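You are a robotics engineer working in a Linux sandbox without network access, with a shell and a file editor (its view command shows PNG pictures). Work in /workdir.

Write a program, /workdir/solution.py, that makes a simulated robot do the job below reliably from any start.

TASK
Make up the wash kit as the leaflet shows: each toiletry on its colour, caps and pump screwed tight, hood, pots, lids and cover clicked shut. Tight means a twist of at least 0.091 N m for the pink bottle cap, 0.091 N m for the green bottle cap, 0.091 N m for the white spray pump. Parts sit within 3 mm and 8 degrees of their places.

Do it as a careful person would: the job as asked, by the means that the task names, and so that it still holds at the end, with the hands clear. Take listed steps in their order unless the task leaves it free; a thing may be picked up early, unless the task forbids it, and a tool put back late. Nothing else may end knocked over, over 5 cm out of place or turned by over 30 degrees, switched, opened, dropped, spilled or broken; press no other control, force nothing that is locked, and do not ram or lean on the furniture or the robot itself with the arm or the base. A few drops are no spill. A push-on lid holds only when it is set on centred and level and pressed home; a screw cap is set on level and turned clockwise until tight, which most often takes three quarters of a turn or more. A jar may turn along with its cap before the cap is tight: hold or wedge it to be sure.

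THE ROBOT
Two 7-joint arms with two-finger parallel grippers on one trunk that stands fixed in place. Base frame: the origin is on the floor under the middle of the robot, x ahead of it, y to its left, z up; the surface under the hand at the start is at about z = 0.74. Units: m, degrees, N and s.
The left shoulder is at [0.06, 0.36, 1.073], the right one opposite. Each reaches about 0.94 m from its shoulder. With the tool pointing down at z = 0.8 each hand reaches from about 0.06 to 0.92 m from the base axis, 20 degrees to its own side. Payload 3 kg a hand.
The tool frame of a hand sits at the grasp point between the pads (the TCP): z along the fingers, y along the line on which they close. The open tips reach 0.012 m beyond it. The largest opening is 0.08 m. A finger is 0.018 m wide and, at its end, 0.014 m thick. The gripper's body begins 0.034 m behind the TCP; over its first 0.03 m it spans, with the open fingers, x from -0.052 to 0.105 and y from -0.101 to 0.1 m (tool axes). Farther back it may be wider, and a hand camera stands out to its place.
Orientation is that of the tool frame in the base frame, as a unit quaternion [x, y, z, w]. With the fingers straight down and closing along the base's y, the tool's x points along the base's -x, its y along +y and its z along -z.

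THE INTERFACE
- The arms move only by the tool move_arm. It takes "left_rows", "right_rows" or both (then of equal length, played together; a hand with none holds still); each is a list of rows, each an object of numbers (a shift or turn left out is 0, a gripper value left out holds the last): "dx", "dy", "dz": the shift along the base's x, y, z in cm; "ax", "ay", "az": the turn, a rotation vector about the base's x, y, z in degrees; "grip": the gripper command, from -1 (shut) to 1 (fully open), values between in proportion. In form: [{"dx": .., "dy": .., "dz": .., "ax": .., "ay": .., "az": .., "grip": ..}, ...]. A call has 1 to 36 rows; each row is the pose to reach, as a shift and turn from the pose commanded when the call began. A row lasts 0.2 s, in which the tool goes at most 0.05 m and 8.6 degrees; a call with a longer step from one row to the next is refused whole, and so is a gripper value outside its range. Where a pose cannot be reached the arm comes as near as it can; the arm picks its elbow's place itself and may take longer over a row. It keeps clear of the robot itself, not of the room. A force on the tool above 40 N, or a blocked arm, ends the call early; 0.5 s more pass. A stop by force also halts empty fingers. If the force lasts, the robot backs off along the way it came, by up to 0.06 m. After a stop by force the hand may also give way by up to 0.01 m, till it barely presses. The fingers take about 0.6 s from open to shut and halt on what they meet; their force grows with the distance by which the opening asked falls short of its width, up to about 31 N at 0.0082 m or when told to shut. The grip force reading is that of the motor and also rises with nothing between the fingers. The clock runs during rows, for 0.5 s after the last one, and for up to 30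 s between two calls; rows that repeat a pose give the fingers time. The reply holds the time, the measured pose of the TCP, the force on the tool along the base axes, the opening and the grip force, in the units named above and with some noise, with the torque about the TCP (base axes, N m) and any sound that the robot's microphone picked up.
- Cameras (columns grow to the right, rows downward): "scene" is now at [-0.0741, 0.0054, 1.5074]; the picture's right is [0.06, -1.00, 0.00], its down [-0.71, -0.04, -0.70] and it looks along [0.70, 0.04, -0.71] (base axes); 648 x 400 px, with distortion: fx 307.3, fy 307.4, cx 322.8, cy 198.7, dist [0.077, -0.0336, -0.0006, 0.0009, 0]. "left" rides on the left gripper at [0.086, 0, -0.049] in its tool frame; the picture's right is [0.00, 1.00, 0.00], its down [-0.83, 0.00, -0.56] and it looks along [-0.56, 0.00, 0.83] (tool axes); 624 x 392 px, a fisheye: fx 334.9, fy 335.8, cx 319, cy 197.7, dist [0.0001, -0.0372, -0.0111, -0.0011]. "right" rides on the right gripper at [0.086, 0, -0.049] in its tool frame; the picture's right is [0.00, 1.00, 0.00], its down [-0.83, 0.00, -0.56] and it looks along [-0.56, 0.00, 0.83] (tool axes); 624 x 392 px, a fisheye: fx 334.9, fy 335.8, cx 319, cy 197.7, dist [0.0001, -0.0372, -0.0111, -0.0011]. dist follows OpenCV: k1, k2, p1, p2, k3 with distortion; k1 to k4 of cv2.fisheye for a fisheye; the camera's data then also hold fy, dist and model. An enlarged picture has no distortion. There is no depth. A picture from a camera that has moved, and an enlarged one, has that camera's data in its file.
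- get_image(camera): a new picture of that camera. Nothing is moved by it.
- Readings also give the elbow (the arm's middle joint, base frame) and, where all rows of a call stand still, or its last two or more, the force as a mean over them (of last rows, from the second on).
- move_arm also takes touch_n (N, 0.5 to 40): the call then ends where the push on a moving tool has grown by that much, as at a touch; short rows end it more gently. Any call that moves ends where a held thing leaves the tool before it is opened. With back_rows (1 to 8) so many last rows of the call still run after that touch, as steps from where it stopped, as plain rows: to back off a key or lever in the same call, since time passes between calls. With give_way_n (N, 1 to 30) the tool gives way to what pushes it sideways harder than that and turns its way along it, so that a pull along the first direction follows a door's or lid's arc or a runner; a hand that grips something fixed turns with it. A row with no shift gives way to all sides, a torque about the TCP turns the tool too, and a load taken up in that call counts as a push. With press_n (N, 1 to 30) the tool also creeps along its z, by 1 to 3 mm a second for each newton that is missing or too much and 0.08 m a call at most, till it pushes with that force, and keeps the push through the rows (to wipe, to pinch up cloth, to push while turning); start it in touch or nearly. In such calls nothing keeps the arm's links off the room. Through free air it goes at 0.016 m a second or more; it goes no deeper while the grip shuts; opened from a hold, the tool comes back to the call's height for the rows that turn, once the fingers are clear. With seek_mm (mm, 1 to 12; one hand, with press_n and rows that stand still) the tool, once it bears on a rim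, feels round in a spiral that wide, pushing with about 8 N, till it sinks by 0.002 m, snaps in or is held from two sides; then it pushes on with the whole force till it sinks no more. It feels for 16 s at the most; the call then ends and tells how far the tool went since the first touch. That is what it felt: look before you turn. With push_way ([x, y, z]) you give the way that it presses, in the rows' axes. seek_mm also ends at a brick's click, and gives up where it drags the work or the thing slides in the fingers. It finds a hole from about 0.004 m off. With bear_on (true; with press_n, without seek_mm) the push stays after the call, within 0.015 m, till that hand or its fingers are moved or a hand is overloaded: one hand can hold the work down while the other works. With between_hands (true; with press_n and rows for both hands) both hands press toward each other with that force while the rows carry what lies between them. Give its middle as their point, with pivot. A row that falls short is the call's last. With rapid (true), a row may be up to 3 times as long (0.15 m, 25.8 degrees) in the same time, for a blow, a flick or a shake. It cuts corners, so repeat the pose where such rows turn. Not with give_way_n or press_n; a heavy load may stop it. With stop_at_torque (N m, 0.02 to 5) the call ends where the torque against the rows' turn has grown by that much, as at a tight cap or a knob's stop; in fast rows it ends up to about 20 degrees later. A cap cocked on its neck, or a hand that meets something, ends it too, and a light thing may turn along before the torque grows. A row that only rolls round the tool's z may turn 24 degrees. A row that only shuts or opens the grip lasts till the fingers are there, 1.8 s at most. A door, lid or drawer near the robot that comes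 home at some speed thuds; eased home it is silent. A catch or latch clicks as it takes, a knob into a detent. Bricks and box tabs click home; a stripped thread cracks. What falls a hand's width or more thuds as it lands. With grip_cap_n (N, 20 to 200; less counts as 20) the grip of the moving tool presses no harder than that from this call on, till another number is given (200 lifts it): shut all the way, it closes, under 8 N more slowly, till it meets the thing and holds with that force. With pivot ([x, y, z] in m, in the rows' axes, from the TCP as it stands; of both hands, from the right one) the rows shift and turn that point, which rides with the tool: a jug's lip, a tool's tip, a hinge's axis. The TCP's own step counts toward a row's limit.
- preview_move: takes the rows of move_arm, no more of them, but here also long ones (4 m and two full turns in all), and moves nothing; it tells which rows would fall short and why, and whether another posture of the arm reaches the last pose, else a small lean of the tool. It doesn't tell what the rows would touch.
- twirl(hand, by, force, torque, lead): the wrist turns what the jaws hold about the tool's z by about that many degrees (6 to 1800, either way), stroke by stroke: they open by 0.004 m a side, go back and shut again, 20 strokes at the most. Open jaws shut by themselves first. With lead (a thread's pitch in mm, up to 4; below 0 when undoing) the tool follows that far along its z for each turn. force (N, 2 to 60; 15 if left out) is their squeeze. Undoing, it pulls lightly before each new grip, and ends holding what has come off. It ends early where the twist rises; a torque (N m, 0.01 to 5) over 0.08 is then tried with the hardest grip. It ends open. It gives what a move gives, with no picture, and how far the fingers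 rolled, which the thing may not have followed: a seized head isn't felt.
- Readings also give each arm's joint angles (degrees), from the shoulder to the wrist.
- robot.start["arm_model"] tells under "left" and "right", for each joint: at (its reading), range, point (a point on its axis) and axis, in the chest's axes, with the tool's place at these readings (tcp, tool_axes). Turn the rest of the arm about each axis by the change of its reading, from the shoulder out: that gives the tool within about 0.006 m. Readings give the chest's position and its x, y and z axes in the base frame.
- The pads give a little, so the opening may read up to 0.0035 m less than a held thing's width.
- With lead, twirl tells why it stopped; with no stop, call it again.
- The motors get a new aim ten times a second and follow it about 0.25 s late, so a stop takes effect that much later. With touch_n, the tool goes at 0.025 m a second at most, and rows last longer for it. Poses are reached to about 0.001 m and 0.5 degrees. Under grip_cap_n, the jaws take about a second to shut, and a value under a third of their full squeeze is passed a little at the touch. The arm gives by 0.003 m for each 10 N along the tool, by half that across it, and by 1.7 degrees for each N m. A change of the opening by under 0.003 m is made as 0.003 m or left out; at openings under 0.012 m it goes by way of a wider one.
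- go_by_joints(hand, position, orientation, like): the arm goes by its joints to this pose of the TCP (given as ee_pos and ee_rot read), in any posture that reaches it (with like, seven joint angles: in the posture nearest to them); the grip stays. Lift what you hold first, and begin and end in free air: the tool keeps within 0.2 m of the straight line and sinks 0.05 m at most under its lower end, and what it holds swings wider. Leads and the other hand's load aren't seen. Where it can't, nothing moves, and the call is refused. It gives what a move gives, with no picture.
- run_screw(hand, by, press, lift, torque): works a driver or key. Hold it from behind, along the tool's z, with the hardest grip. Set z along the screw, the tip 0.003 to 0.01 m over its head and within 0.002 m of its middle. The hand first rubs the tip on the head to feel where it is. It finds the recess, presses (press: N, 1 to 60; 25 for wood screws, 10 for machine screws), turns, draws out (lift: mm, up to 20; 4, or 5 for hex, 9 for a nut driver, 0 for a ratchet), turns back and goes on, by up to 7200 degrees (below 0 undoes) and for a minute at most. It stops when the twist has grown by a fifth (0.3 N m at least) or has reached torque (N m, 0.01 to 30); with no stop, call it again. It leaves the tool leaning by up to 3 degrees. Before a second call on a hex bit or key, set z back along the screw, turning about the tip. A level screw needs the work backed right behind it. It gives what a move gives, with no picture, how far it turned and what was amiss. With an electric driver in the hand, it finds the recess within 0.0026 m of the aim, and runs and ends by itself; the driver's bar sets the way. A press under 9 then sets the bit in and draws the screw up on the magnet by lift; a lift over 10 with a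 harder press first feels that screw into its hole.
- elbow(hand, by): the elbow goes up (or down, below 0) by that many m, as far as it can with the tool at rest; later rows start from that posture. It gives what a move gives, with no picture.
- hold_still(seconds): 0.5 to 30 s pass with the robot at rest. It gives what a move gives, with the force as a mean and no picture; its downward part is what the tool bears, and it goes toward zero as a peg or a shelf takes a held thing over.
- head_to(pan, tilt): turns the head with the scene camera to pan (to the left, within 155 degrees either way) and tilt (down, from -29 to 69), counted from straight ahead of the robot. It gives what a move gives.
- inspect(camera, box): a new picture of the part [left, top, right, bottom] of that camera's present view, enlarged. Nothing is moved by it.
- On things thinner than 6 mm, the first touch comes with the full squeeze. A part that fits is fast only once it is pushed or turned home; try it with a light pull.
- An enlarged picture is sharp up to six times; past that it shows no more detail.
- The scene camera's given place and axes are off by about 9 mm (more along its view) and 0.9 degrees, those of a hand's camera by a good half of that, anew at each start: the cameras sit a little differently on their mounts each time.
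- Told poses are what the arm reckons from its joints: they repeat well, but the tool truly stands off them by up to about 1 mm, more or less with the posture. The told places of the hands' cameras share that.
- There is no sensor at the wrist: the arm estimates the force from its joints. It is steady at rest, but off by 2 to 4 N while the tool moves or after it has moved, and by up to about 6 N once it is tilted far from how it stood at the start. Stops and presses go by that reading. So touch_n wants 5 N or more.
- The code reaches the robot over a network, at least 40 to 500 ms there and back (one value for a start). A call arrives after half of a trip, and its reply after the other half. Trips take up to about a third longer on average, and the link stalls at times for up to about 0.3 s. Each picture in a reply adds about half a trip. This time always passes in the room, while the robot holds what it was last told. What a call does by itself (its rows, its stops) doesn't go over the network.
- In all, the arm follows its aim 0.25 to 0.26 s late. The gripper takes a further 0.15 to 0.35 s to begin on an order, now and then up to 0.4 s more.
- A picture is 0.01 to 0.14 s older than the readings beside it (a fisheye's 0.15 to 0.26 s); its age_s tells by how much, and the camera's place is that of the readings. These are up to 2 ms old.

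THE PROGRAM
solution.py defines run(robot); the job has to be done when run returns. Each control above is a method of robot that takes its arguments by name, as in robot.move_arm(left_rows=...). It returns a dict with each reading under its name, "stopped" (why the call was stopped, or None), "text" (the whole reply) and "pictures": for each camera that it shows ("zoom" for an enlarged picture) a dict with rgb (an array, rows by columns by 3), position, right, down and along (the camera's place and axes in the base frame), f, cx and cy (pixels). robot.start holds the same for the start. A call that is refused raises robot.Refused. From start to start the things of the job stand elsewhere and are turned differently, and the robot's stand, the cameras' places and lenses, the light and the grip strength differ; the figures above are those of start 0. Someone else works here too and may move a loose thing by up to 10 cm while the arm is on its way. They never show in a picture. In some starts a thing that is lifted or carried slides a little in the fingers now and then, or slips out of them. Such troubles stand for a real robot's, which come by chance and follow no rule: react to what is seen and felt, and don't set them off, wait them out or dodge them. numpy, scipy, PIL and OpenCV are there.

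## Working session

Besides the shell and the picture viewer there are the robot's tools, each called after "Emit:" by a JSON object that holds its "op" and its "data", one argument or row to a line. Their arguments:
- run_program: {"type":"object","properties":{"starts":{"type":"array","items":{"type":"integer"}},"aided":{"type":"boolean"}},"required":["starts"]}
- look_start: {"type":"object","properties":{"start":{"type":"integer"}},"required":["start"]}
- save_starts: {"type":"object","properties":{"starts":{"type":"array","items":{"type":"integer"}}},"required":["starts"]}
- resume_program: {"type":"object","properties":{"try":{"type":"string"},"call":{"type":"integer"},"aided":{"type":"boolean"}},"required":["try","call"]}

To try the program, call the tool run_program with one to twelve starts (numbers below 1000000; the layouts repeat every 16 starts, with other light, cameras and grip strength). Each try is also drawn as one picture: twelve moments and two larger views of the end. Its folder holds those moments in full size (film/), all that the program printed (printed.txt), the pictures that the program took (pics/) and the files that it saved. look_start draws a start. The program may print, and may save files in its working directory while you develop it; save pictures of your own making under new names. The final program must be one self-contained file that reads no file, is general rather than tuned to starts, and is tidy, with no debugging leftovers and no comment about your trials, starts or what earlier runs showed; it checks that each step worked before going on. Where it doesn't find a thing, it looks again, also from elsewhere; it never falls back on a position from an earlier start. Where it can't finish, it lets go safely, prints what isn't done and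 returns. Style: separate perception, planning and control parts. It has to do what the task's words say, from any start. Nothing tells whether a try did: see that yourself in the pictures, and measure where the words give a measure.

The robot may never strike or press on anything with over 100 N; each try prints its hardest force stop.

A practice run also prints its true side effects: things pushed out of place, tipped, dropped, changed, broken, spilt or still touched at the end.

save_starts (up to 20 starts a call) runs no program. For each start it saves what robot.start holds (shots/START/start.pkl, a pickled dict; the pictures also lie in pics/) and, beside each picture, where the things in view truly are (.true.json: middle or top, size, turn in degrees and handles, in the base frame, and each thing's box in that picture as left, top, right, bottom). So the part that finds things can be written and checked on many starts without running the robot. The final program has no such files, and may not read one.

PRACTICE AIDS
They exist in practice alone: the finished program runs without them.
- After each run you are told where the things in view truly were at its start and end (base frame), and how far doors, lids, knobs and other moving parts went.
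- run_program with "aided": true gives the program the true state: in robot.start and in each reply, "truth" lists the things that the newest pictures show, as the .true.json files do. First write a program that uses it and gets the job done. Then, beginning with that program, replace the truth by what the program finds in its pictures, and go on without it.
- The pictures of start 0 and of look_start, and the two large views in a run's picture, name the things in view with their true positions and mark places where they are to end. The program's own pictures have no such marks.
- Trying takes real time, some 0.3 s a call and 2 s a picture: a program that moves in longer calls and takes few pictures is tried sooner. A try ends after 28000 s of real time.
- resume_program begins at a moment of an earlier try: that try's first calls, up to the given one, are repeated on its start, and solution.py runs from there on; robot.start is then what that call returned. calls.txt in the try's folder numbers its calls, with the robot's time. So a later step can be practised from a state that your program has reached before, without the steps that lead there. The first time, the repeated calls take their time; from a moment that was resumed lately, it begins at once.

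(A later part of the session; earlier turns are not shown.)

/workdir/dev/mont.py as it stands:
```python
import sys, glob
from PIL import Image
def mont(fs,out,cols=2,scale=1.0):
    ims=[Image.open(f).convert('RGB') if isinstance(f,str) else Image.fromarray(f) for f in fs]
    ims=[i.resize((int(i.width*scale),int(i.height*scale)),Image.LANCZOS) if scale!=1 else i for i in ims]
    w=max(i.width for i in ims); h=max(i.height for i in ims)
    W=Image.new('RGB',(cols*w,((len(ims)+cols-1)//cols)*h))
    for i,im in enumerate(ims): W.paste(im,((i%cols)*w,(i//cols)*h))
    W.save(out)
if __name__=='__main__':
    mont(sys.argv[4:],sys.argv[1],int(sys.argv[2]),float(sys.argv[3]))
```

```bash
cd /workdir; grep -v "identified\|^ *File\|^    " runs/034_start2/log.txt | cut -c1-170 | sed -n 1,330p
```

```text
#24 calibrated right 10 (689.1 6.6 738.3 y-98.7) 0.10 [4.8 0.8 -0.6] 1.00
#49 calibrated left 10 (689.1 5.4 739.4 y-98.8) 0.15 [-4.2 1.7 0.9] 1.00
#51 touched left 738.90 739.38 (550.0 60.0 739.4 y0.0)
#51 calibrated left 10 (689.2 5.4 739.2 y-98.8) 0.15 [-4.1 1.5 1.0] 1.00
#54 touched right 739.58 738.34 (550.0 -100.0 738.3 y0.0)
#54 calibrated right 10 (689.1 6.6 738.4 y-98.7) 0.11 [4.7 0.9 -0.7] 1.00
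== step 0 done; resume ck01 at call 54; t 135 cpu 32
#54 arrange: case (689.1 6.6 738.4 y-98.7) -> (670.0 0.0 738.4 y-90.0) rack pull 10.00
#57   saw case (688.8 5.3 739.1 y-98.8) 1.00 moved [-0.3 -1.3 -0.2] -0.11 ERR [-0.2 -0.7] 0
#58   plan case left 0.29 take [-8.8 -0.0 0.0] put [0.0 -0.0 0.0] at [-80.5 -27.0 29.0] drop 0.00
#60   saw case (688.7 4.7 738.9 y-98.8) 0.98 moved [-0.1 -0.6 -0.4] 0.02 ERR [-0.3 -1.3] 0
#63   took case error [0.2 0.1 -0.7] 28.00 | w2.6 f[-0.3 -1.7 0.7] 
#67   saw second short divider (771.8 292.5 746.8 y-94.6) 0.67 moved [0.2 -0.9 -0.4] 0.19 ERR [-0.2 -0.5] -1
#68   plan second short divider left 1.89 take [-94.6 -15.0 0.0] put [-94.6 -15.0 0.0] at [-0.3 0.0 22.9] drop 0.00
#70   saw second short divider (771.8 292.9 747.2 y-94.5) 0.91 moved [-0.0 0.4 -0.1] 0.07 ERR [-0.2 -0.1] -1
#73   took second short divider error [-0.1 0.3 -0.2] 28.20 | w3.6 f[-0.8 -1.1 1.0] 
== step 1 done; resume ck02 at call 75; t 173 cpu 1
#77   saw case (669.8 -0.4 739.2 y-90.1) 1.00 moved [-0.2 -0.4 -0.0] -0.13 ERR [-0.2 -0.4] -0
#79   saw long divider (842.4 285.8 747.1 y-94.3) 0.79 moved [-0.6 -1.7 -0.1] 0.17 ERR [0.4 -1.2] 1
#80   plan long divider left 2.33 take [-94.3 -0.0 0.0] put [-90.1 -0.0 0.0] at [0.0 0.0 21.0] drop 0.00
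#82   saw long divider (842.0 285.9 747.2 y-94.8) 0.98 moved [-0.4 0.1 -0.1] -0.50 ERR [0.0 -1.1] 0
#85   took long divider error [0.4 -0.2 -0.3] 28.00 | w3.2 f[-0.6 -0.5 0.1] 
#86   in hand long divider 0.97 [0.1 -0.2 0.1] [-0.1 -0.3 -0.0]
#88   carried long divider 1.00 [0.0 -0.1 -0.1] [0.0 -0.9 0.1]
#89   saw case (669.8 0.2 739.3 y-90.1) 0.94 moved [0.0 0.7 0.0] 0.05 ERR [-0.2 0.2] -0
#90   over [-0.2 0.1 0.2] [-0.3 -0.2 0.1]
#91   lowered [0.7 0.2 -0.2] [-0.1 0.0 0.1] | w3.2 f[-0.4 0.5 1.4] touch
#94   saw case (669.5 -0.1 739.2 y-90.0) 1.00 moved [-0.3 -0.4 -0.0] 0.08 ERR [-0.5 -0.1] 0
#94   saw long divider (669.6 -2.1 743.2 y-89.9) 0.89 moved [0.1 -2.0 -0.1] 0.09 ERR [-0.4 -3.1] 0
#94   CHECK long divider [2.0 0.1] 0.09
== step 2 done; resume ck03 at call 94; t 208 cpu 1
#96   saw case (669.6 -0.2 739.1 y-90.0) 1.00 moved [0.1 -0.1 -0.1] -0.02 ERR [-0.4 -0.2] -0
#98   saw first short divider (801.4 289.6 746.9 y-94.8) 0.56 moved [-0.8 -0.9 -0.3] 0.27 ERR [-0.6 -0.4] 0
#99   plan first short divider left 0.69 take [-94.8 -0.0 0.0] put [-0.0 -0.0 0.0] at [-20.0 0.0 21.0] drop 0.00
#101   saw first short divider (802.0 289.8 747.1 y-94.8) 0.99 moved [0.6 0.2 -0.1] 0.05 ERR [-0.0 -0.2] 0
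#104   took first short divider error [-0.4 -0.1 0.2] 28.00 | w3.2 f[-0.4 0.4 2.4] 
#105   in hand first short divider 1.00 [1.0 -0.2 0.1] [-0.0 -0.2 -0.0]
#107   carried first short divider 0.96 [0.1 0.0 1.0] [-0.0 1.6 0.1]
#107   SLID
#108   saw case (669.4 -0.5 739.4 y-90.0) 1.00 moved [-0.2 -0.3 0.2] 0.02 ERR [-0.6 -0.5] 0
#114   over [-0.0 0.4 0.2] [0.1 0.0 0.1]
#115   lowered [0.2 -0.1 0.3] [0.1 0.3 -0.0] | w3.2 f[-1.0 -1.7 2.5] touch
#118   saw case (670.1 -0.3 739.2 y-90.1) 1.00 moved [0.7 0.3 -0.1] -0.12 ERR [-0.9 -0.3] -0
#118   saw first short divider (671.0 26.5 743.2 y0.0) 0.70 moved [0.9 -0.2 0.0] 0.14 ERR [1.0 -0.5] 0
#118   CHECK first short divider [0.9 -0.2] 0.14
== step 3 done; resume ck04 at call 118; t 246 cpu 1
#120   saw second short divider (761.1 292.5 746.8 y-94.8) 0.57 moved [-0.8 -1.1 -0.5] -0.28 ERR [-0.9 -0.5] 0
#121   plan second short divider left 1.89 take [-94.8 -15.0 0.0] put [-94.8 -15.0 0.0] at [-0.3 0.0 22.9] drop 0.00
#123   saw second short divider (761.9 292.7 747.1 y-94.8) 0.87 moved [0.8 0.2 -0.1] 0.05 ERR [-0.1 -0.3] 0
#126   took second short divider error [-0.3 0.2 -0.1] 28.20 | w3.6 f[-0.3 0.3 2.9] 
== step 4 done; resume ck05 at call 128; t 262 cpu 0
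#130   saw case (670.4 -0.3 739.1 y-90.1) 1.00 moved [0.3 -0.0 -0.1] 0.02 ERR [-0.6 -0.3] -0
#132   saw second short divider (770.0 291.3 746.8 y-94.7) 0.57 moved [-1.8 -0.7 -0.5] 0.05 ERR [-1.0 0.3] 0
#133   plan second short divider left 0.61 take [-94.7 -0.0 0.0] put [-0.1 -0.0 0.0] at [20.0 0.0 21.0] drop 0.00
#135   saw second short divider (770.9 291.2 747.1 y-94.6) 0.87 moved [0.9 -0.1 -0.1] 0.12 ERR [-0.1 0.2] 0
#138   took second short divider error [-0.4 0.2 -0.6] 27.70 | w3.2 f[-0.4 0.7 1.9] 
#139   in hand second short divider 0.87 [0.4 0.0 0.1] [-0.1 -0.2 -0.2]
#141   carried second short divider 0.93 [-2.2 -0.0 0.0] [-0.0 -4.9 0.2]
#141   SLID
#142   saw case (669.9 -0.4 739.2 y-90.1) 1.00 moved [-0.5 -0.1 0.0] -0.03 ERR [-1.1 -0.4] -0
#143   over [0.2 -0.2 -0.2] [-0.2 -0.1 0.2]
#144   lowered [0.8 -0.0 7.0] [-0.2 0.1 0.2] | w3.2 f[-0.7 -0.9 0.8] touch
#145   urged [0.5 0.1 7.0] | w3.2 f[-0.8 -1.6 10.2] 
#147   over [0.1 0.1 0.8] [-0.2 -0.2 0.2]
#148   lowered [1.1 0.1 7.2] [-0.1 0.1 -0.3] | w3.2 f[1.1 0.0 -0.5] touch
#149   urged [0.7 0.2 7.2] | w3.2 f[1.8 -0.1 9.7] 
#152   over [-0.2 -0.2 0.3] [-0.1 -0.3 -0.3]
#153   lowered [0.1 0.1 7.2] [-0.1 0.1 -0.1] | w3.2 f[-1.2 -0.3 3.8] touch
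#154   urged [-0.2 0.3 7.2] | w3.2 f[-1.0 0.7 9.9] 
#156   over [0.1 0.3 0.7] [-0.2 0.1 -0.1]
#157   lowered [0.6 0.4 7.5] [-0.1 0.1 -0.0] | w3.2 f[0.8 -2.4 3.5] touch
#158   urged [0.5 0.3 7.5] | w3.2 f[1.3 -1.4 8.9] 
#164   over [-0.1 0.3 -0.2] [0.4 0.3 -0.1]
#165   lowered [0.8 -0.0 7.8] [-0.2 0.2 0.1] | w3.2 f[-1.2 -0.4 2.2] touch
#166   urged [0.7 0.1 7.7] | w3.2 f[-0.4 -1.3 8.3] 
#168   over [-0.2 0.2 0.7] [-0.3 -0.2 -0.0]
#169   lowered [0.6 0.1 7.9] [-0.2 0.1 0.1] | w3.2 f[-1.2 -1.4 1.1] touch
#170   urged [0.6 0.2 7.8] | w3.2 f[-1.2 -1.6 8.6] 
#171 TROUBLE the second short divider does not go in | w3.2 f[0.0 -2.2 1.1] 
#177   saw case (672.5 -0.7 739.2 y-89.4) 1.00 moved [2.6 -0.3 -0.0] 0.75 ERR [-0.5 -0.7] -0
#179   saw second short divider (771.0 295.8 746.9 y-94.6) 0.56 moved [0.0 4.6 -0.3] 0.00 ERR [-1.0 -0.2] 0
#180   plan second short divider left 0.61 take [-94.6 -0.0 0.0] put [0.6 -0.0 0.0] at [20.0 0.0 21.0] drop 0.00
#182   saw second short divider (771.3 295.9 747.1 y-94.6) 0.87 moved [0.3 0.1 -0.1] -0.02 ERR [-0.7 -0.1] 0
#185   took second short divider error [0.3 -0.2 -0.4] 28.40 | w3.2 f[-1.9 1.2 1.2] 
#186   in hand second short divider 0.87 [0.5 0.1 0.1] [-0.1 -0.2 -0.1]
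#188   carried second short divider 0.97 [-1.2 -0.1 -0.7] [0.0 -10.6 0.4]
#188   SLID
#189   saw case (672.2 -0.8 739.3 y-89.4) 1.00 moved [-0.4 -0.1 0.1] 0.00 ERR [-0.8 -0.8] -0
#190   over [0.0 -0.3 -0.5] [0.0 0.1 0.0]
#191   lowered [0.2 -0.2 11.4] [0.1 0.1 0.0] | w3.2 f[-0.1 -2.7 1.6] touch
#192   urged [0.4 -0.2 11.3] | w3.2 f[-3.9 -2.2 10.2] 
#195   over [-0.1 0.0 0.6] [0.1 0.1 0.1]
#196   lowered [0.9 0.3 15.8] [-0.1 0.2 -0.1] | w3.2 f[-0.2 -1.1 0.6] touch
#197   urged [0.8 0.2 12.1] | w3.2 f[-0.2 1.5 8.1] 
#202   over [0.0 0.1 0.0] [-0.2 -0.0 0.1]
#203   lowered [0.8 -0.1 12.3] [-0.2 0.2 0.1] | w3.2 f[-1.9 0.4 1.4] touch
#204   urged [0.1 0.1 10.6] | w3.2 f[-1.3 0.8 8.4] 
#206   over [-0.1 -0.1 0.6] [0.2 0.2 0.0]
#207   lowered [0.3 0.1 11.3] [-0.1 0.3 0.2] | w3.2 f[-1.4 -1.6 2.1] touch
#208   urged [0.3 0.1 10.8] | w3.2 f[-0.9 -0.4 9.4] 
#214   over [0.2 0.2 0.2] [-0.1 0.2 0.2]
#215   lowered [0.5 0.0 11.4] [-0.0 -0.2 -0.3] | w3.2 f[-0.9 -1.5 2.2] touch
#216   urged [0.3 0.4 10.6] | w3.2 f[1.0 -1.5 8.5] 
#218   over [-0.1 0.1 1.1] [-0.2 -0.2 0.1]
#219   lowered [2.3 -0.1 19.4] [-0.3 2.8 0.1] | w3.2 f[-1.3 -1.8 -0.4] touch
#220   urged [0.7 0.8 11.2] | w3.2 f[-1.0 -1.7 7.4] 
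#221 TROUBLE the second short divider does not go in | w3.2 f[-1.0 -2.4 -1.3] 
#228   saw case (675.1 -1.6 739.1 y-88.0) 1.00 moved [2.9 -0.8 -0.1] 1.35 ERR [-0.9 -0.6] -0
#230   saw second short divider (771.1 298.8 746.8 y-94.7) 0.74 moved [-0.2 2.9 -0.4] -0.03 ERR [-0.9 -0.2] 0
#231   plan second short divider left 0.62 take [-94.7 -0.0 0.0] put [2.0 -0.0 0.0] at [20.0 0.0 21.0] drop 0.00
#233   saw second short divider (771.5 299.0 747.2 y-94.6) 0.90 moved [0.4 0.2 -0.0] 0.06 ERR [-0.5 0.0] 0
#236   took second short divider error [-0.2 0.5 -1.1] 27.60 | w3.2 f[-1.3 0.0 -0.3] 
#237   in hand second short divider 0.85 [-0.0 0.1 0.0] [-0.0 -0.1 -0.1]
#239   carried second short divider 0.83 [0.9 0.0 -0.5] [0.0 -1.4 0.1]
#240   saw case (675.0 -1.7 739.3 y-88.0) 1.00 moved [-0.1 -0.1 0.1] -0.01 ERR [-1.0 -0.7] -0
#241   over [-0.0 -0.2 -0.0] [-0.0 0.1 0.1]
#242   lowered [0.9 -0.1 -0.8] [-0.1 0.2 0.1] | w3.2 f[-0.6 -1.2 1.6] touch
#245   saw case (675.0 -1.9 739.4 y-88.2) 1.00 moved [0.0 -0.2 0.1] -0.18 ERR [0.0 0.1] -0
#245   saw second short divider (677.4 -29.8 743.2 y1.9) 0.95 moved [1.5 -0.8 -0.0] 0.15 ERR [2.4 -0.8] -0
#245   CHECK second short divider [1.4 -0.9] 0.15
== step 5 done; resume ck06 at call 245; t 483 cpu 3
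#247   saw case (674.9 -2.0 739.1 y-88.2) 1.00 moved [-0.1 -0.0 -0.1] 0.01 ERR [-0.1 0.0] -0
#249   saw pink bottle (727.7 141.1 739.1 y-90.0) 0.88 moved [-0.7 0.3 -0.2] -0.00 ERR [-0.3 0.1] -7
#249   label pink bottle -85.00 ERR [-0.3 0.1] -2
#250   plan pink bottle left 0.05 take [-25.0 -0.0 0.0] put [-28.2 -0.0 0.0] at [0.0 0.0 76.5] drop 0.00
#252   saw pink bottle (727.7 141.0 739.2 y-85.0) 0.88 moved [0.1 -0.1 -0.0] 0.00 ERR [-0.3 -0.0] -2
#255   took pink bottle error [0.2 -0.2 -0.2] 16.30 | w19.4 f[-1.2 -0.5 3.7] 
#256   in hand pink bottle 0.87 [0.2 0.1 0.0] [-0.0 -0.3 0.0]
#258   carried pink bottle 0.85 [0.3 -0.1 -0.2] [0.1 0.0 0.0]
#259   saw case (674.8 -1.9 739.1 y-88.2) 1.00 moved [-0.1 0.1 -0.1] 0.01 ERR [-0.2 0.1] -0
#260   over [0.1 0.2 0.2] [0.1 -0.1 -0.0]
#261   lowered [0.5 0.5 0.0] [0.1 -0.1 -0.0] | w19.4 f[0.2 -0.3 2.7] touch
#264   saw case (675.4 -1.8 739.2 y-88.2) 1.00 moved [0.6 0.1 -0.1] -0.04 ERR [0.4 0.2] -0
#264   saw pink bottle (699.3 53.8 743.2 y-88.2) 0.86 moved [-1.4 0.8 0.0] -0.00 ERR [0.3 -0.2] -2
#264   CHECK pink bottle [-0.8 -1.4] -0.00
== step 6 done; resume ck07 at call 264; t 508 cpu 1
#266   saw case (675.2 -1.9 739.2 y-88.2) 1.00 moved [-0.2 -0.1 -0.1] 0.01 ERR [0.2 0.1] -0
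#268   saw green bottle (675.9 211.6 739.0 y-90.0) 0.88 moved [0.3 -0.2 -0.2] 0.00 ERR [-0.1 -0.4] -39
#268   label green bottle -52.00 ERR [-0.1 -0.4] -1
#269   plan green bottle left 0.10 take [-7.0 -0.0 0.0] put [-43.2 -0.0 0.0] at [0.0 0.0 76.5] drop 0.00
#271   saw green bottle (676.0 211.8 739.0 y-52.0) 0.89 moved [0.1 0.3 -0.2] -0.00 ERR [-0.0 -0.2] -1
#274   took green bottle error [0.0 0.2 -0.1] 16.20 | w19.2 f[-2.1 0.2 1.6] 
#275   in hand green bottle 0.86 [0.3 -0.1 0.1] [-0.0 -0.5 0.0]
#277   carried green bottle 0.84 [0.6 -0.2 -0.8] [0.1 -0.5 -0.0]
#278   saw case (674.7 -1.7 739.2 y-88.1) 1.00 moved [-0.5 0.2 -0.0] 0.08 ERR [-0.3 0.3] -0
#279   over [-0.1 0.2 0.7] [-0.2 0.2 0.2]
#280   lowered [0.4 -0.9 0.0] [-0.2 0.2 0.2] | w19.2 f[-0.2 -0.3 4.3] touch
#283   saw case (675.0 -2.1 739.2 y-88.2) 1.00 moved [0.3 -0.4 -0.0] -0.09 ERR [0.0 -0.1] -0
#283   saw green bottle (701.1 -1.1 743.3 y-88.2) 1.00 moved [-0.9 0.2 0.1] 0.00 ERR [-0.9 -1.1] -1
#283   CHECK green bottle [-0.2 -0.9] 0.00
== step 7 done; resume ck08 at call 283; t 535 cpu 1
#285   saw case (674.9 -2.0 739.2 y-88.2) 1.00 moved [-0.1 0.1 0.0] 0.01 ERR [-0.1 -0.0] -0
#287   saw blue bottle (679.4 326.9 739.1 y-90.0) 0.95 moved [-0.9 0.7 -0.2] -0.00 ERR [0.4 -0.1] 3
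#287   label blue bottle -92.00 ERR [0.4 -0.1] 1
#288   plan blue bottle left 0.17 take [-17.0 -0.0 0.0] put [-13.2 -0.0 0.0] at [0.0 0.0 76.5] drop 0.00
#290   saw blue bottle (679.0 326.8 739.1 y-92.0) 0.88 moved [-0.4 -0.0 -0.2] 0.00 ERR [-0.0 -0.2] 1
#293   took blue bottle error [-0.3 0.1 -0.2] 16.20 | w18.8 f[-0.1 -1.6 2.4] 
#294   in hand blue bottle 0.86 [0.1 -0.2 0.1] [-0.0 -0.5 -0.0]
#296   carried blue bottle 0.85 [0.0 -0.1 -0.0] [-0.0 0.2 0.0]
#297   saw case (674.8 -1.8 739.1 y-88.2) 1.00 moved [-0.1 0.2 -0.1] 0.01 ERR [-0.2 0.2] -0
#303   over [0.3 0.3 0.3] [-0.1 0.3 0.4]
#304   lowered [0.4 -0.6 0.3] [-0.1 0.3 0.4] | w18.8 f[-1.0 -1.4 6.2] 
#307   saw case (675.1 -1.9 739.2 y-88.2) 1.00 moved [0.3 -0.1 0.0] -0.01 ERR [0.1 0.1] -0
#307   saw blue bottle (702.3 -55.6 743.2 y-88.2) 0.88 moved [-1.5 -0.5 0.0] -0.00 ERR [-0.7 -0.6] -0
#307   CHECK blue bottle [0.5 -1.6] -0.00
== step 8 done; resume ck09 at call 307; t 571 cpu 1
#310   saw pink bottle (698.7 55.1 742.3 y-88.2) 0.77 moved [-0.4 1.4 -0.1] 0.00 ERR [-0.3 1.1] -2
#312   saw first nozzle (706.6 -258.7 746.5 y-90.0) 0.91 moved [-0.0 0.3 0.0] -0.00 ERR [-0.4 0.3] 
#313   plan first nozzle right 0.12 take [30.0 -0.0 0.0] put [31.8 -0.0 0.0] at [0.0 0.0 20.0] drop 0.00
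#315   saw first nozzle (706.5 -258.5 746.5 y-90.0) 0.86 moved [-0.1 0.1 0.0] 0.00 ERR [-0.5 0.5] 
#318   took first nozzle error [-0.2 -0.4 -0.5] 16.60 | w18.8 f[1.5 4.0 3.5] 
#319   in hand first nozzle 0.75 [-0.4 0.6 0.0] [-0.0 -0.3 -0.0]
#321   carried first nozzle 0.84 [0.2 -0.0 -0.1] [0.0 0.1 0.0]
#322   saw pink bottle (698.7 54.9 742.3 y-88.2) 0.81 moved [0.0 -0.1 -0.1] 0.00 ERR [-0.3 0.9] -2
#323   over [0.2 0.1 -0.0] [0.1 -0.1 -0.1]
#324   lowered [-0.0 0.2 2.1] [0.1 -0.1 -0.2] | w18.8 f[0.3 1.6 1.4] touch
#325   pressed 8 [0.2 -0.2 1.8] | w18.8 f[0.6 2.8 8.2] 
#330   saw case (674.6 -0.9 738.3 y-88.0) 1.00 moved [-0.5 1.1 -0.1] 0.19 ERR [-0.4 1.1] -0
#330   saw first nozzle (698.8 55.4 809.1 y-88.0) 1.00 moved [0.8 -0.6 -0.0] -0.00 ERR [-0.2 1.4] 
#330   CHECK first nozzle [-1.4 -0.9] 0.00
== step 9 done; resume ck10 at call 330; t 610 cpu 1
#332   saw green bottle (701.1 0.3 742.6 y-88.0) 0.86 moved [0.3 0.0 0.1] 0.00 ERR [-0.9 0.3] -1
#334   saw second nozzle (721.9 -202.5 746.5 y-90.0) 0.87 moved [0.1 0.5 0.1] -0.00 ERR [-0.1 0.5] 
#335   plan second nozzle right 0.03 take [15.0 -0.0 0.0] put [32.0 -0.0 0.0] at [0.0 0.0 20.0] drop 0.00
#337   saw second nozzle (721.9 -202.3 746.6 y-90.0) 0.86 moved [0.0 0.2 0.1] 0.00 ERR [-0.1 0.7] 
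#340   took second nozzle error [-0.2 -0.5 -0.6] 18.50 | w18.6 f[1.6 1.3 0.1] 
#341   in hand second nozzle 0.71 [0.1 0.0 0.2] [0.0 -0.0 -0.0]
#343   carried second nozzle 0.82 [6.7 0.3 -4.0] [0.0 -1.0 0.0]
#343   SLID
#344   saw green bottle (701.0 0.1 742.4 y-88.0) 0.85 moved [-0.0 -0.2 -0.1] -0.00 ERR [-1.0 0.1] -1
#346   over [-0.2 -0.0 1.3] [0.0 0.0 0.1]
#347   lowered [0.1 0.1 12.3] [0.0 0.1 0.1] | w18.6 f[0.7 2.1 1.2] touch
#348   urged [-0.1 -0.1 12.1] | w18.6 f[1.2 1.6 8.7] 
#350   over [0.1 -0.0 0.9] [0.1 -0.1 -0.0]
#351   lowered [0.9 0.5 12.1] [0.1 -0.1 -0.0] | w18.6 f[0.1 1.9 -0.4] touch
#352   urged [0.1 0.3 12.3] | w18.6 f[0.7 3.2 9.4] 
#359   over [0.8 0.1 1.2] [0.0 -0.3 0.1]
#360   lowered [0.3 -0.0 11.6] [0.0 0.1 0.1] | w18.6 f[1.4 1.1 2.0] touch
#361   urged [0.1 0.1 11.3] | w18.8 f[0.8 2.4 9.0] 
#363   over [0.2 0.2 0.4] [0.0 0.0 0.1]
#364   lowered [0.7 0.7 11.4] [-0.1 0.0 0.1] | w18.8 f[1.3 1.6 -1.6] touch
#365   urged [-0.1 0.2 10.6] | w18.8 f[1.4 1.6 8.5] 
#367   over [0.0 0.3 -0.0] [0.1 -0.1 0.1]
#368   lowered [0.7 0.6 11.3] [0.0 0.0 0.1] | w18.8 f[1.8 1.8 2.1] touch
#369   urged [-0.1 0.2 10.9] | w18.8 f[0.8 2.6 8.8] 
#371   over [-0.3 0.2 0.2] [0.2 -0.2 -0.0]
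#372   lowered [0.6 -0.0 11.2] [-0.0 -0.2 -0.0] | w18.8 f[-0.7 3.3 -0.8] touch
#373   urged [-0.1 -0.1 11.2] | w18.8 f[-0.7 2.3 9.8] 
#374 TROUBLE the second nozzle does not go in | w18.8 f[0.4 2.4 -3.1] 
#381   saw green bottle (700.7 0.9 742.4 y-88.0) 0.85 moved [-0.3 0.9 -0.0] 0.00 ERR [-1.3 0.9] -1
#383   saw second nozzle (727.1 -196.9 746.4 y-90.0) 0.25 moved [5.2 5.4 0.0] 0.00 ERR [-1.9 4.1] 
#385   saw second nozzle (729.6 -197.9 746.4 y-90.0) 1.00 moved [7.7 4.3 -0.0] -0.00 ERR [0.6 3.1] 
#386   plan second nozzle right 0.02 take [15.0 -0.0 0.0] put [32.0 -0.0 0.0] at [0.0 0.0 20.0] drop 0.00
#388   saw second nozzle (731.5 -199.6 746.8 y-90.0) 0.82 moved [2.0 -1.6 0.3] 0.00 ERR [2.5 1.4] 
#391   took second nozzle error [-0.0 -0.5 -0.1] 15.80 | w19.2 f[1.2 1.9 -0.2] 
#392   in hand second nozzle 0.61 [-1.6 -0.4 -0.1] [0.0 0.3 0.0]
#394   carried second nozzle 0.77 [4.9 0.3 -3.0] [0.0 -6.3 0.0]
#394   SLID
#395   saw green bottle (700.8 0.9 742.4 y-88.0) 0.85 moved [0.1 -0.0 -0.0] -0.00 ERR [-1.2 0.9] -1
#397   over [-0.0 0.0 0.3] [-0.0 -0.1 0.0]
#398   lowered [0.9 0.6 5.1] [-0.0 -0.1 0.0] | w19.2 f[0.3 2.0 0.1] touch
#399   urged [0.4 0.1 4.6] | w19.2 f[1.8 3.0 9.6] 
#401   over [-0.0 0.1 0.6] [-0.0 -0.1 0.0]
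#402   lowered [-0.2 0.2 5.1] [-0.0 -0.1 0.0] | w19.2 f[-0.1 3.3 0.8] touch
#403   urged [-0.9 0.6 0.3] | w19.2 f[0.7 2.3 9.5] 
#404   pressed 8 [-0.6 0.5 0.3] | w19.2 f[0.7 2.1 8.0] 
#409   saw case (675.0 -0.8 738.4 y-88.1) 1.00 moved [0.4 0.1 -0.0] -0.03 ERR [0.0 1.2] -0
#409   saw second nozzle (700.4 1.8 809.1 y-88.1) 1.00 moved [-0.8 0.9 -0.0] -0.00 ERR [0.4 0.8] 
#409   CHECK second nozzle [-1.8 -1.6] 0.00
== step 10 done; resume ck11 at call 409; t 731 cpu 2
#411   saw blue bottle (702.2 -54.0 742.5 y-88.1) 0.83 moved [-0.1 0.4 0.1] -0.00 ERR [-0.8 1.0] -0
#413   saw pump (686.2 -333.5 750.3 y-90.0) 0.99 moved [0.1 0.6 -0.1] -0.00 ERR [0.2 1.5] 
#414   plan pump right 0.04 take [-0.0 -0.0 0.0] put [31.9 -0.0 0.0] at [0.0 0.0 69.0] drop 0.00
#416   saw pump (686.4 -333.6 750.3 y-90.0) 0.96 moved [0.1 -0.1 -0.2] 0.00 ERR [0.4 1.4] 
#419   took pump error [0.3 0.0 -0.1] 26.10 | w26.4 f[-0.1 3.7 1.8] 
#420   in hand pump 0.70 [-0.2 0.0 -0.2] [-0.0 -0.1 -0.0]
#422   carried pump 0.68 [0.4 0.0 0.8] [0.0 -1.2 0.0]
#423   saw blue bottle (702.1 -54.3 742.5 y-88.1) 0.81 moved [-0.2 -0.3 0.1] -0.00 ERR [-0.9 0.7] -0
#426   over [0.2 -0.0 0.1] [-0.2 0.1 0.1]
#427   lowered [0.6 -0.3 6.2] [-0.2 0.1 0.1] | w26.4 f[0.3 1.0 1.9] touch
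#429   turned 76.87 0 [1.8 -0.2 5.0] | w26.4 f[0.8 -1.5 17.9] 
#437   turned 314.46 0 [1.7 3.2 2.1] | w26.4 f[-1.6 5.3 21.4] 
#445   turned 552.57 0 [2.9 -1.4 0.5] | w26.4 f[5.8 -0.5 17.0] 
#453   turned 790.57 0 [2.4 -2.1 -1.3] | w26.4 f[1.5 -3.3 21.0] 
#461   turned 900.10 1 [2.9 -1.0 -2.5] | w26.4 f[-0.3 2.0 1.0] twist
#463   turned 902.31 2 [3.0 -1.4 -4.0] | w26.8 f[1.7 1.9 3.2] twist
#468   saw case (675.7 -0.4 738.4 y-88.3) 1.00 moved [0.7 0.4 -0.0] -0.24 ERR [-0.3 0.6] -0
#468   saw pump (702.3 -56.5 751.9 y-88.3) 1.00 moved [-0.3 -2.5 -0.0] -0.00 ERR [-0.7 0.5] 
#468   label blue bottle None
#470   label blue bottle None
#472   label blue bottle 96.00 ERR [-0.7 0.5] -1
#472   CHECK pump [2.9 -2.1] -175.71
#473   plan pump right 0.88 take [-9.0 -0.0 0.0] put [166.7 -0.0 0.0] at [0.0 0.0 69.0] drop 0.00
#475   saw pump (702.7 -56.5 751.6 y96.0) 0.95 moved [0.4 -0.0 -0.3] -0.00 ERR [-0.3 0.5] 
#478   took pump error [0.1 0.1 0.0] 24.70 | w26.4 f[-0.4 1.9 1.8] 
#479   in hand pump 0.53 [-0.0 0.1 0.1] [0.0 0.1 0.0]
#481   shifted [-0.0 0.5 -0.2] | w26.4 f[0.5 1.8 0.7] 
#484   saw case (675.9 -0.1 738.4 y-88.3) 1.00 moved [0.1 0.3 -0.0] -0.00 ERR [-0.1 0.9] -0
#484   saw pump (703.4 -51.4 751.9 y-88.3) 1.00 moved [-1.1 1.8 -0.1] -0.00 ERR [-0.6 1.6] 
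#484   label blue bottle -87.00 ERR [-0.6 1.6] 0
#484   CHECK pump [-1.9 -1.0] 1.29
#485   plan pump right 0.07 take [33.0 -0.0 0.0] put [31.7 -0.0 0.0] at [0.0 0.0 69.0] drop 0.00
#487   saw pump (703.4 -51.5 751.6 y-87.0) 0.96 moved [0.0 -0.0 -0.3] -0.00 ERR [-0.6 1.5] 
#490   took pump error [0.3 0.4 -0.4] 24.80 | w26.4 f[0.7 2.5 1.4] 
#491   in hand pump 0.68 [0.1 0.1 0.0] [0.0 0.0 0.0]
#493   shifted [-0.2 -0.1 -0.2] | w26.4 f[-2.0 2.3 -0.5] 
#496   saw case (675.6 -0.5 738.4 y-88.3) 1.00 moved [-0.2 -0.3 -0.0] -0.01 ERR [-0.4 0.5] -0
#496   saw pump (704.3 -54.0 751.9 y-88.3) 0.99 moved [0.0 -0.4 -0.1] -0.00 ERR [-0.7 1.0] 
#496   label blue bottle -89.00 ERR [-0.7 1.0] -1
#496   CHECK pump [0.4 0.0] -0.69
== step 11 done; resume ck12 at call 496; t 923 cpu 2
#498   saw pink bottle (699.5 55.3 742.3 y-88.3) 0.62 moved [-0.6 -0.4 -0.1] 0.00 ERR [-0.5 1.3] -2
#500   saw pink cap (552.6 -207.7 738.4 y-90.0) 0.99 moved [0.0 -0.4 -0.0] -0.00 ERR [-0.4 0.3] 
#501   plan pink cap right 0.58 take [15.0 -0.0 0.0] put [31.7 -0.0 0.0] at [0.0 0.0 19.0] drop 0.00
#503   saw pink cap (552.3 -207.6 738.6 y-90.0) 0.99 moved [-0.2 0.1 0.2] 0.00 ERR [-0.7 0.4] 
#506   took pink cap error [-0.0 0.2 0.1] 25.30 | w26.4 f[1.0 1.0 0.7] 
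#507   in hand pink cap 1.00 [-0.2 0.0 -0.1] [0.0 -0.3 0.0]
#509   carried pink cap 0.99 [-0.0 0.0 3.2] [-0.0 -0.4 -0.0]
#509   SLID
#510   saw pink bottle (699.4 55.3 742.3 y-88.3) 0.63 moved [-0.1 0.0 -0.1] 0.00 ERR [-0.6 1.3] -2
#511   over [-0.3 -0.2 0.2] [-0.0 0.1 -0.1]
#512   lowered [-0.1 0.6 5.8] [-0.0 -0.0 -0.1] | w26.4 f[0.2 2.2 0.9] touch
#520   turned 238.25 0 [1.5 -0.3 3.6] | w26.6 f[1.2 -0.2 19.5] 
#528   turned 476.24 0 [0.3 1.1 1.1] | w26.8 f[0.9 1.9 19.7] 
#536   turned 714.13 0 [0.9 1.2 0.1] | w26.8 f[1.7 3.4 18.6] 
#544   turned 741.54 1 [0.6 0.3 0.2] | w26.6 f[-1.4 -0.2 5.2] twist
#546   turned 753.59 2 [0.6 2.1 -0.3] | w26.6 f[-0.5 1.6 1.7] twist
#551   saw case (676.4 0.4 738.4 y-88.6) 1.00 moved [0.8 0.8 -0.1] -0.25 ERR [0.4 1.4] 0
#551   saw pink cap (699.3 56.0 805.5 y-88.6) 0.86 moved [-1.1 -0.0 0.1] -0.00 ERR [-0.7 1.0] 
#551   label pink bottle -119.00 ERR [-0.7 1.0] 1
#551   CHECK pink cap [-1.0 -2.8] -30.44
#552   plan pink cap right 0.15 take [16.0 -0.0 0.0] put [46.4 -0.0 0.0] at [0.0 0.0 19.0] drop 0.00
#554   saw pink cap (699.6 56.2 805.8 y-119.0) 0.96 moved [0.4 0.2 0.4] -0.00 ERR [-0.4 1.2] 
#557   took pink cap error [-0.5 0.6 -0.3] 25.10 | w26.4 f[0.6 2.5 -0.2] 
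#558   in hand pink cap 0.95 [0.6 0.0 -0.1] [0.0 -0.3 0.0]
#565   shifted [0.3 0.2 0.4] | w26.4 f[0.6 1.8 3.4] 
#568   saw case (676.2 0.4 738.4 y-88.6) 1.00 moved [-0.2 0.0 -0.0] -0.02 ERR [0.2 1.4] 0
#568   saw pink cap (702.3 55.4 805.5 y-88.6) 0.89 moved [0.4 0.3 0.1] -0.00 ERR [-0.7 1.4] 
#568   label pink bottle -89.00 ERR [-0.7 1.4] 0
#568   CHECK pink cap [-0.3 0.4] -0.41
== step 12 done; resume ck13 at call 568; t 1073 cpu 1
#570   saw green bottle (701.2 2.3 742.5 y-88.6) 0.70 moved [-0.4 -0.5 0.1] -0.00 ERR [-0.8 0.3] -12
#572   saw green cap (611.3 -166.8 738.4 y-90.0) 1.00 moved [0.3 -0.3 -0.1] 0.00 ERR [0.3 1.2] 
#573   plan green cap right 0.03 take [15.0 -0.0 0.0] put [31.4 -0.0 0.0] at [0.0 0.0 19.0] drop 0.00
#575   saw green cap (611.0 -166.7 738.5 y-90.0) 1.00 moved [-0.3 0.1 0.1] -0.00 ERR [0.0 1.3] 
#578   took green cap error [-0.2 -0.3 0.7] 26.60 | w27.2 f[1.9 1.9 2.6] 
#579   in hand green cap 0.98 [0.3 -0.0 0.0] [0.0 -0.1 -0.0]
#581   carried green cap 0.99 [-0.1 -0.0 0.1] [-0.0 -0.4 0.0]
#582   saw green bottle (700.9 2.5 742.4 y-88.6) 0.79 moved [-0.2 0.2 0.0] -0.00 ERR [-1.1 0.5] -12
#584   over [0.0 0.1 -0.2] [0.1 -0.1 -0.1]
#585   lowered [0.2 0.5 6.0] [0.1 -0.1 -0.1] | w27.2 f[0.7 1.5 1.7] touch
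#587   turned 69.97 0 [0.8 0.5 4.7] | w27.2 f[-0.3 0.6 19.0] 
#595   turned 139.64 1 [0.9 -0.0 4.0] | w26.8 f[1.0 0.5 0.8] twist
#597   turned 306.91 0 [1.6 1.0 2.5] | w26.8 f[0.5 1.9 18.2] 
#605   turned 544.94 0 [1.8 0.2 0.8] | w27.2 f[-0.1 1.3 18.8] 
#613   turned 594.82 1 [0.6 0.5 0.6] | w26.8 f[0.1 2.5 3.2] twist
#615   turned 723.69 1 [1.7 1.8 -0.2] | w26.8 f[0.9 2.1 1.5] twist
#617   turned 735.19 2 [1.9 0.9 -0.3] | w26.8 f[-1.2 1.9 0.9] twist
#622   saw case (676.7 0.6 738.3 y-88.7) 1.00 moved [0.5 0.2 -0.1] -0.08 ERR [-0.3 0.6] 0
#622   saw green cap (700.7 3.8 805.5 y-88.7) 0.90 moved [-0.7 1.2 0.1] -0.00 ERR [-0.3 0.8] 
#622   label green bottle -90.00 ERR [-0.3 0.8] 0
#622   CHECK green cap [-2.7 -2.9] -1.33
#623   plan green cap right 0.03 take [30.0 -0.0 0.0] put [31.3 -0.0 0.0] at [0.0 0.0 19.0] drop 0.00
#625   saw green cap (701.0 4.1 805.8 y-90.0) 0.96 moved [0.3 0.3 0.3] 0.00 ERR [0.0 1.1] 
#628   took green cap error [-0.9 0.0 -1.0] 24.50 | w26.4 f[2.2 1.1 0.9] 
#629   in hand green cap 0.95 [0.4 -0.0 -0.3] [0.0 -0.4 -0.0]
#632   shifted [0.0 0.4 0.3] | w26.4 f[0.6 0.7 1.2] 
#635   saw case (676.8 0.8 738.4 y-88.6) 1.00 moved [0.1 0.2 0.0] 0.03 ERR [-0.2 0.8] 0
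#635   saw green cap (703.7 1.7 805.5 y-88.6) 0.90 moved [-0.1 0.2 0.1] 0.00 ERR [-0.3 0.7] 
#635   label green bottle -88.00 ERR [-0.3 0.7] 0
```

```bash
cd /workdir; grep -v "identified\|^ *File\|^    [a-z~^]" runs/034_start2/log.txt | cut -c1-150 | sed -n '/^== step 13/,$p' | grep -v "saw case\| over " | head -90; echo; grep -n "heard\|stopped" runs/034_start[12]/log.txt | cut -c1-200; grep -v "identified\|saw case" runs/034_start1/log.txt | grep "carried\|TROUBLE\|SLID" | cut -c1-150
```

```text
== step 13 done; resume ck14 at call 635; t 1208 cpu 1
#637   saw pump (704.9 -53.0 751.9 y-89.3) 1.00 moved [-0.2 -0.0 -0.1] 0.00 ERR [-0.1 1.0] 
#639   saw hood (618.8 -300.5 738.3 y-90.0) 1.00 moved [0.1 0.2 -0.2] -0.00
#640   plan hood right 0.10 take [-0.0 -0.0 -0.0] put [31.4 -0.0 0.0] at [0.0 0.0 20.0] drop 0.00
#642   saw hood (618.9 -300.5 738.3 y-90.0) 1.00 moved [0.1 -0.1 -0.1] -0.00
#645   took hood error [-0.3 0.3 0.2] 16.70 | w22.4 f[0.7 0.7 1.3] 
#646   in hand hood 0.99 [0.2 0.0 -0.3] [0.0 -0.2 -0.0]
#648   carried hood 0.90 [-0.1 0.0 0.1] [-0.0 -0.3 0.0]
#649   saw pump (705.2 -53.7 751.8 y-89.3) 0.99 moved [0.4 -0.8 -0.1] 0.00 ERR [0.2 0.3] 
#651   lowered [0.3 0.7 3.7] [-0.1 0.1 -0.0] | w22.4 f[0.8 2.1 0.3] touch
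#652   urged [0.6 0.1 1.2] | w22.4 f[-0.4 2.2 9.7] 
#653   pressed 8 [0.8 -0.1 1.3] | w22.4 f[-0.3 2.4 8.1] 
      #654 heard: snap
#654   pressed 14 [0.7 0.2 0.2] | w22.4 f[0.6 2.4 13.9] 
#659   saw hood (705.4 -53.6 820.2 y-88.6) 1.00 moved [0.3 0.2 -0.1] 0.00
#659   label blue bottle -89.00 ERR [0.4 0.4] -1
#659   CHECK hood [1.0 0.4] -0.38
== step 14 done; resume ck15 at call 659; t 1244 cpu 1
#663   saw soap holder (573.3 247.9 738.3 y-81.2) 0.99 moved [-0.3 1.8 -0.1] -0.10 ERR [0.3 0.9] -0
#664   plan soap holder right 4.77 take [-171.2 -15.0 0.0] put [-178.7 -15.0 0.0] at [-0.3 0.0 24.9] drop 11
#666   saw soap holder (573.6 247.3 738.8 y-81.1) 1.00 moved [0.3 -0.6 0.4] 0.12 ERR [0.6 0.3] -0
#669   took soap holder error [0.1 -0.3 -0.2] 16.60 | w40.0 f[1.1 1.0 1.3] 
#670   in hand soap holder 0.99 [0.4 0.0 0.1] [-0.0 -0.4 0.1]
      true move yellow soap holder [573.0 247.0 748.0] -> [649.0 0.0 792.0] tilt 0 yaw -89.0
#672   carried soap holder 0.86 [0.0 -0.0 -0.1] [-0.0 -0.1 -0.1]
      true move yellow soap holder [649.0 0.0 792.0] -> [649.0 0.0 775.0] tilt 0 yaw -89.0
      true move yellow soap holder [649.0 0.0 775.0] -> [649.0 0.0 763.0] tilt 0 yaw -89.0
#675   lowered [0.0 -0.1 11.7] [0.0 0.1 -0.0] | w40.0 f[0.1 2.8 1.9] 
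      true move yellow soap holder [649.0 0.0 763.0] -> [649.0 0.0 752.0] tilt 0 yaw -89.0
#678   saw soap holder (648.8 0.9 742.5 y-88.3) 0.94 moved [-0.8 0.8 0.0] 0.25 ERR [-0.2 0.9] 1
#678   CHECK soap holder [-0.8 -0.8] 0.25
== step 15 done; resume ck16 at call 678; t 1280 cpu 1
#682   saw orange pot (572.6 167.3 738.4 y-90.0) 1.00 moved [-0.5 1.0 0.0] -0.00 ERR [-0.4 0.3] 
#683   plan orange pot right 1.86 take [45.0 -0.0 0.0] put [166.3 -0.0 0.0] at [0.0 0.0 28.0] drop 6
      true move orange cream pot [573.0 167.0 753.0] -> [605.0 220.0 753.0] tilt 0 yaw -95.0
#685   saw orange pot (572.2 166.9 738.3 y-90.0) 0.04 moved [-0.4 -0.4 -0.1] -0.00 ERR [-32.8 -53.1] 
#685 TROUBLE the orange pot is not where it was | w57.0 f[0.6 0.9 -0.2] 
#688   search orange pot
#692   saw orange pot (604.1 219.6 739.3 y-90.0) 1.00 moved [-0.7 0.1 0.1] 0.00 ERR [-0.9 -0.4] 
#693   plan orange pot left 2.59 take [-15.0 -0.0 0.0] put [166.2 -0.0 0.0] at [0.0 0.0 28.0] drop 6
#695   saw orange pot (604.4 219.8 739.4 y-90.0) 1.00 moved [0.2 0.2 0.2] 0.00 ERR [-0.6 -0.2] 
#698   took orange pot error [-0.0 -0.1 -0.4] 6.80 | w41.2 f[0.7 0.0 1.7] 
#699   in hand orange pot 0.99 [-0.2 -0.2 0.5] [-0.0 0.0 0.0]
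      true move orange cream pot [605.0 219.0 753.0] -> [648.0 52.0 798.0] tilt 0 yaw 87.0
#701   carried orange pot 0.77 [-0.1 -0.0 0.0] [-0.0 -0.1 -0.0]
      true move orange cream pot [648.0 52.0 798.0] -> [648.0 52.0 780.0] tilt 0 yaw 87.0
      true move orange cream pot [648.0 52.0 781.0] -> [648.0 52.0 764.0] tilt 0 yaw 87.0
#709   lowered [0.2 -0.5 6.1] [-0.1 -0.2 -0.0] | w41.2 f[0.5 -0.7 3.2] 
      true move orange cream pot [648.0 52.0 764.0] -> [648.0 52.0 757.0] tilt 0 yaw 87.0
#712   saw orange pot (647.8 51.5 743.3 y-88.8) 0.97 moved [-0.7 -0.9 0.1] -0.00 ERR [-0.2 -0.5] 
#712   CHECK orange pot [1.2 -0.6] 0.00
== step 16 done; resume ck17 at call 712; t 1342 cpu 5
#716   saw tube (603.0 416.4 739.2 y-90.7) 0.75 moved [-1.0 -0.5 0.0] 6.84 ERR [0.0 -0.6] 0
#717   plan tube left 0.75 take [-90.7 -0.0 0.0] put [-88.8 -0.0 0.0] at [0.0 0.0 96.0] drop 0.00
#719   saw tube (603.4 416.5 739.2 y-90.7) 0.51 moved [0.3 0.1 -0.0] 0.02 ERR [0.4 -0.5] 0
#722   took tube error [-0.3 -0.2 -0.1] 27.10 | w0.0 f[-0.9 -0.5 1.3] 
#723   in hand tube 0.60 [1.0 0.7 0.1] [0.0 0.0 -0.0]
      true move small black tube [603.0 417.0 785.0] -> [650.0 -56.0 828.0] tilt 0 yaw -89.0
#725   carried tube 1.00 [-0.1 -0.0 0.1] [0.0 0.4 -0.0]
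      true move small black tube [650.0 -56.0 828.0] -> [650.0 -55.0 811.0] tilt 0 yaw -89.0
      true move small black tube [650.0 -55.0 811.0] -> [651.0 -55.0 789.0] tilt 0 yaw -89.0
#729   lowered [0.2 -0.1 -0.0] [-0.0 -0.2 -0.0] | w0.0 f[-0.4 0.3 2.6] touch
#732   saw tube (650.9 -56.0 743.2 y-85.8) 0.77 moved [-0.6 -3.3 -0.0] 2.95 ERR [-0.1 -1.0] 3
#732   CHECK tube [0.7 -0.2] 2.95
== step 17 done; resume ck18 at call 732; t 1375 cpu 1
#734   saw soap holder (649.0 -0.1 743.5 y-89.0) 1.00 moved [-1.4 0.5 0.3] -0.50 ERR [-0.0 -0.1] -0
#736   saw soap (600.3 346.4 739.6 y-92.1) 1.00 moved [-0.3 0.1 0.4] 0.49 ERR [-0.7 -0.6] -0
#737   plan soap left 6.88 take [-92.1 15.0 0.0] put [1.0 15.0 0.0] at [-15.7 0.0 23.9] drop 10
#739   saw soap (600.7 347.2 739.1 y-92.1) 1.00 moved [0.4 0.8 -0.1] 0.01 ERR [-0.3 0.2] -0
#742   took soap error [0.2 0.2 -0.2] 16.10 | w31.8 f[-0.5 0.3 1.2] 
#743   in hand soap 0.78 [-1.4 -0.2 0.8] [0.0 1.1 -0.0]
      true move small soap cake [601.0 347.0 751.0] -> [647.0 0.0 790.0] tilt 2 yaw 1.0
#745   carried soap 0.85 [-0.2 -0.1 0.6] [-0.0 3.4 -0.0]
#745   SLID
#746   saw soap holder (650.0 -0.3 743.8 y-88.6) 0.71 moved [1.0 -0.2 0.6] 0.43 ERR [1.0 -0.3] 0
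      true move small soap cake [647.0 0.0 791.0] -> [647.0 0.0 774.0] tilt 2 yaw 1.0
      true move small soap cake [647.0 0.0 774.0] -> [647.0 0.0 766.0] tilt 2 yaw 1.0
#748   lowered [0.0 0.1 10.1] [-0.0 0.0 0.1] | w31.8 f[0.8 1.3 2.2] 
      true move small soap cake [647.0 0.0 766.0] -> [648.0 1.0 758.0] tilt 0 yaw 1.0
#751   saw soap (649.6 0.6 745.4 y-88.2) 0.98 moved [-1.6 1.0 0.2] 0.41 ERR [1.6 -0.4] 1
#751   CHECK soap [-1.8 -0.3] 0.59
== step 18 done; resume ck19 at call 751; t 1406 cpu 2
#753   saw orange pot (652.0 40.7 743.3 y-88.8) 0.47 moved [1.1 -1.8 0.0] 0.00 ERR [4.0 -11.3] 
#755   saw orange pot (651.8 41.8 743.2 y-88.8) 0.45 moved [0.9 -0.7 0.0] 0.00 ERR [3.8 -10.2] 
#757   saw orange pot (649.3 48.7 743.2 y-88.8) 0.54 moved [-1.6 6.2 -0.0] 0.00 ERR [1.3 -3.3] 
#759   saw purple pot (668.3 398.4 739.2 y-90.0) 0.95 moved [-1.4 0.1 0.0] 0.00
#760   plan purple pot left 2.33 take [-60.0 15.0 0.0] put [-43.8 15.0 -0.0] at [0.3 0.0 23.9] drop 0.00
#762   saw purple pot (668.0 398.6 738.8 y-90.0) 0.97 moved [-0.3 0.2 -0.5] 0.00
#765   took purple pot error [0.2 0.1 0.3] 9.90 | w41.6 f[0.1 -1.3 3.8] 
#766   in hand purple pot 0.88 [-0.6 -0.2 0.6] [-0.0 0.3 0.0]

runs/034_start2/log.txt:390:      #654 heard: snap
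runs/034_start2/log.txt:492:      #775 heard: snap
#66   carried blue bottle 0.86 [0.3 0.0 -0.5] [-0.0 -0.2 -0.0]
#102   carried long divider 0.62 [-0.1 0.1 0.6] [-0.0 -0.3 -0.1]
#121   carried first short divider 0.78 [2.2 0.1 0.3] [-0.0 2.3 0.4]
#121   SLID
#163 TROUBLE the first short divider does not go in | w3.0 f[0.8 0.9 1.2] 
#182   carried first short divider 0.75 [0.1 0.1 0.7] [0.0 1.1 0.0]
#213   carried second short divider 0.35 [-0.2 0.4 0.5] [-0.1 4.1 0.1]
#232   carried pink bottle 0.87 [0.1 -0.0 0.0] [0.1 0.1 -0.1]
#253   carried green bottle 0.85 [-0.0 -0.1 -0.4] [0.0 -0.5 -0.0]
#272   carried blue bottle 0.84 [-0.0 -0.1 -0.0] [0.0 0.1 -0.0]
#297   carried first nozzle 0.71 [6.6 0.1 -3.4] [0.0 -1.7 0.0]
#297   SLID
#325 TROUBLE the first nozzle does not go in | w18.6 f[1.0 -0.9 -0.2] 
#342   carried first nozzle 0.71 [6.1 0.2 -3.3] [-0.0 -3.9 0.0]
#342   SLID
#381   carried second nozzle 0.92 [7.4 0.2 -3.9] [-0.0 -0.8 -0.0]
#381   SLID
#429 TROUBLE the second nozzle does not go in | w18.6 f[0.9 0.0 -0.2] 
#441 TROUBLE the second nozzle is not where it was | w26.6 f[1.1 -1.1 0.4] 
#454 TROUBLE the second nozzle is not where it was | w27.0 f[1.9 -0.6 -0.1] 
#468 TROUBLE the second nozzle is not where it was | w27.0 f[1.4 0.1 -0.1] 
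```

```bash
cd /workdir; R=runs/034_start2; python3 dev/mont.py pics/m.png 4 0.55 $R/fit0139.jpg $R/fit0141.jpg $R/fit0186.jpg $R/fit0188.jpg $R/fit0341.jpg $R/fit0343.jpg $R/fit0392.jpg $R/fit0394.jpg $R/fit0105.jpg $R/fit0107.jpg $R/fit0507.jpg $R/fit0509.jpg
```

```text
(no output)
```

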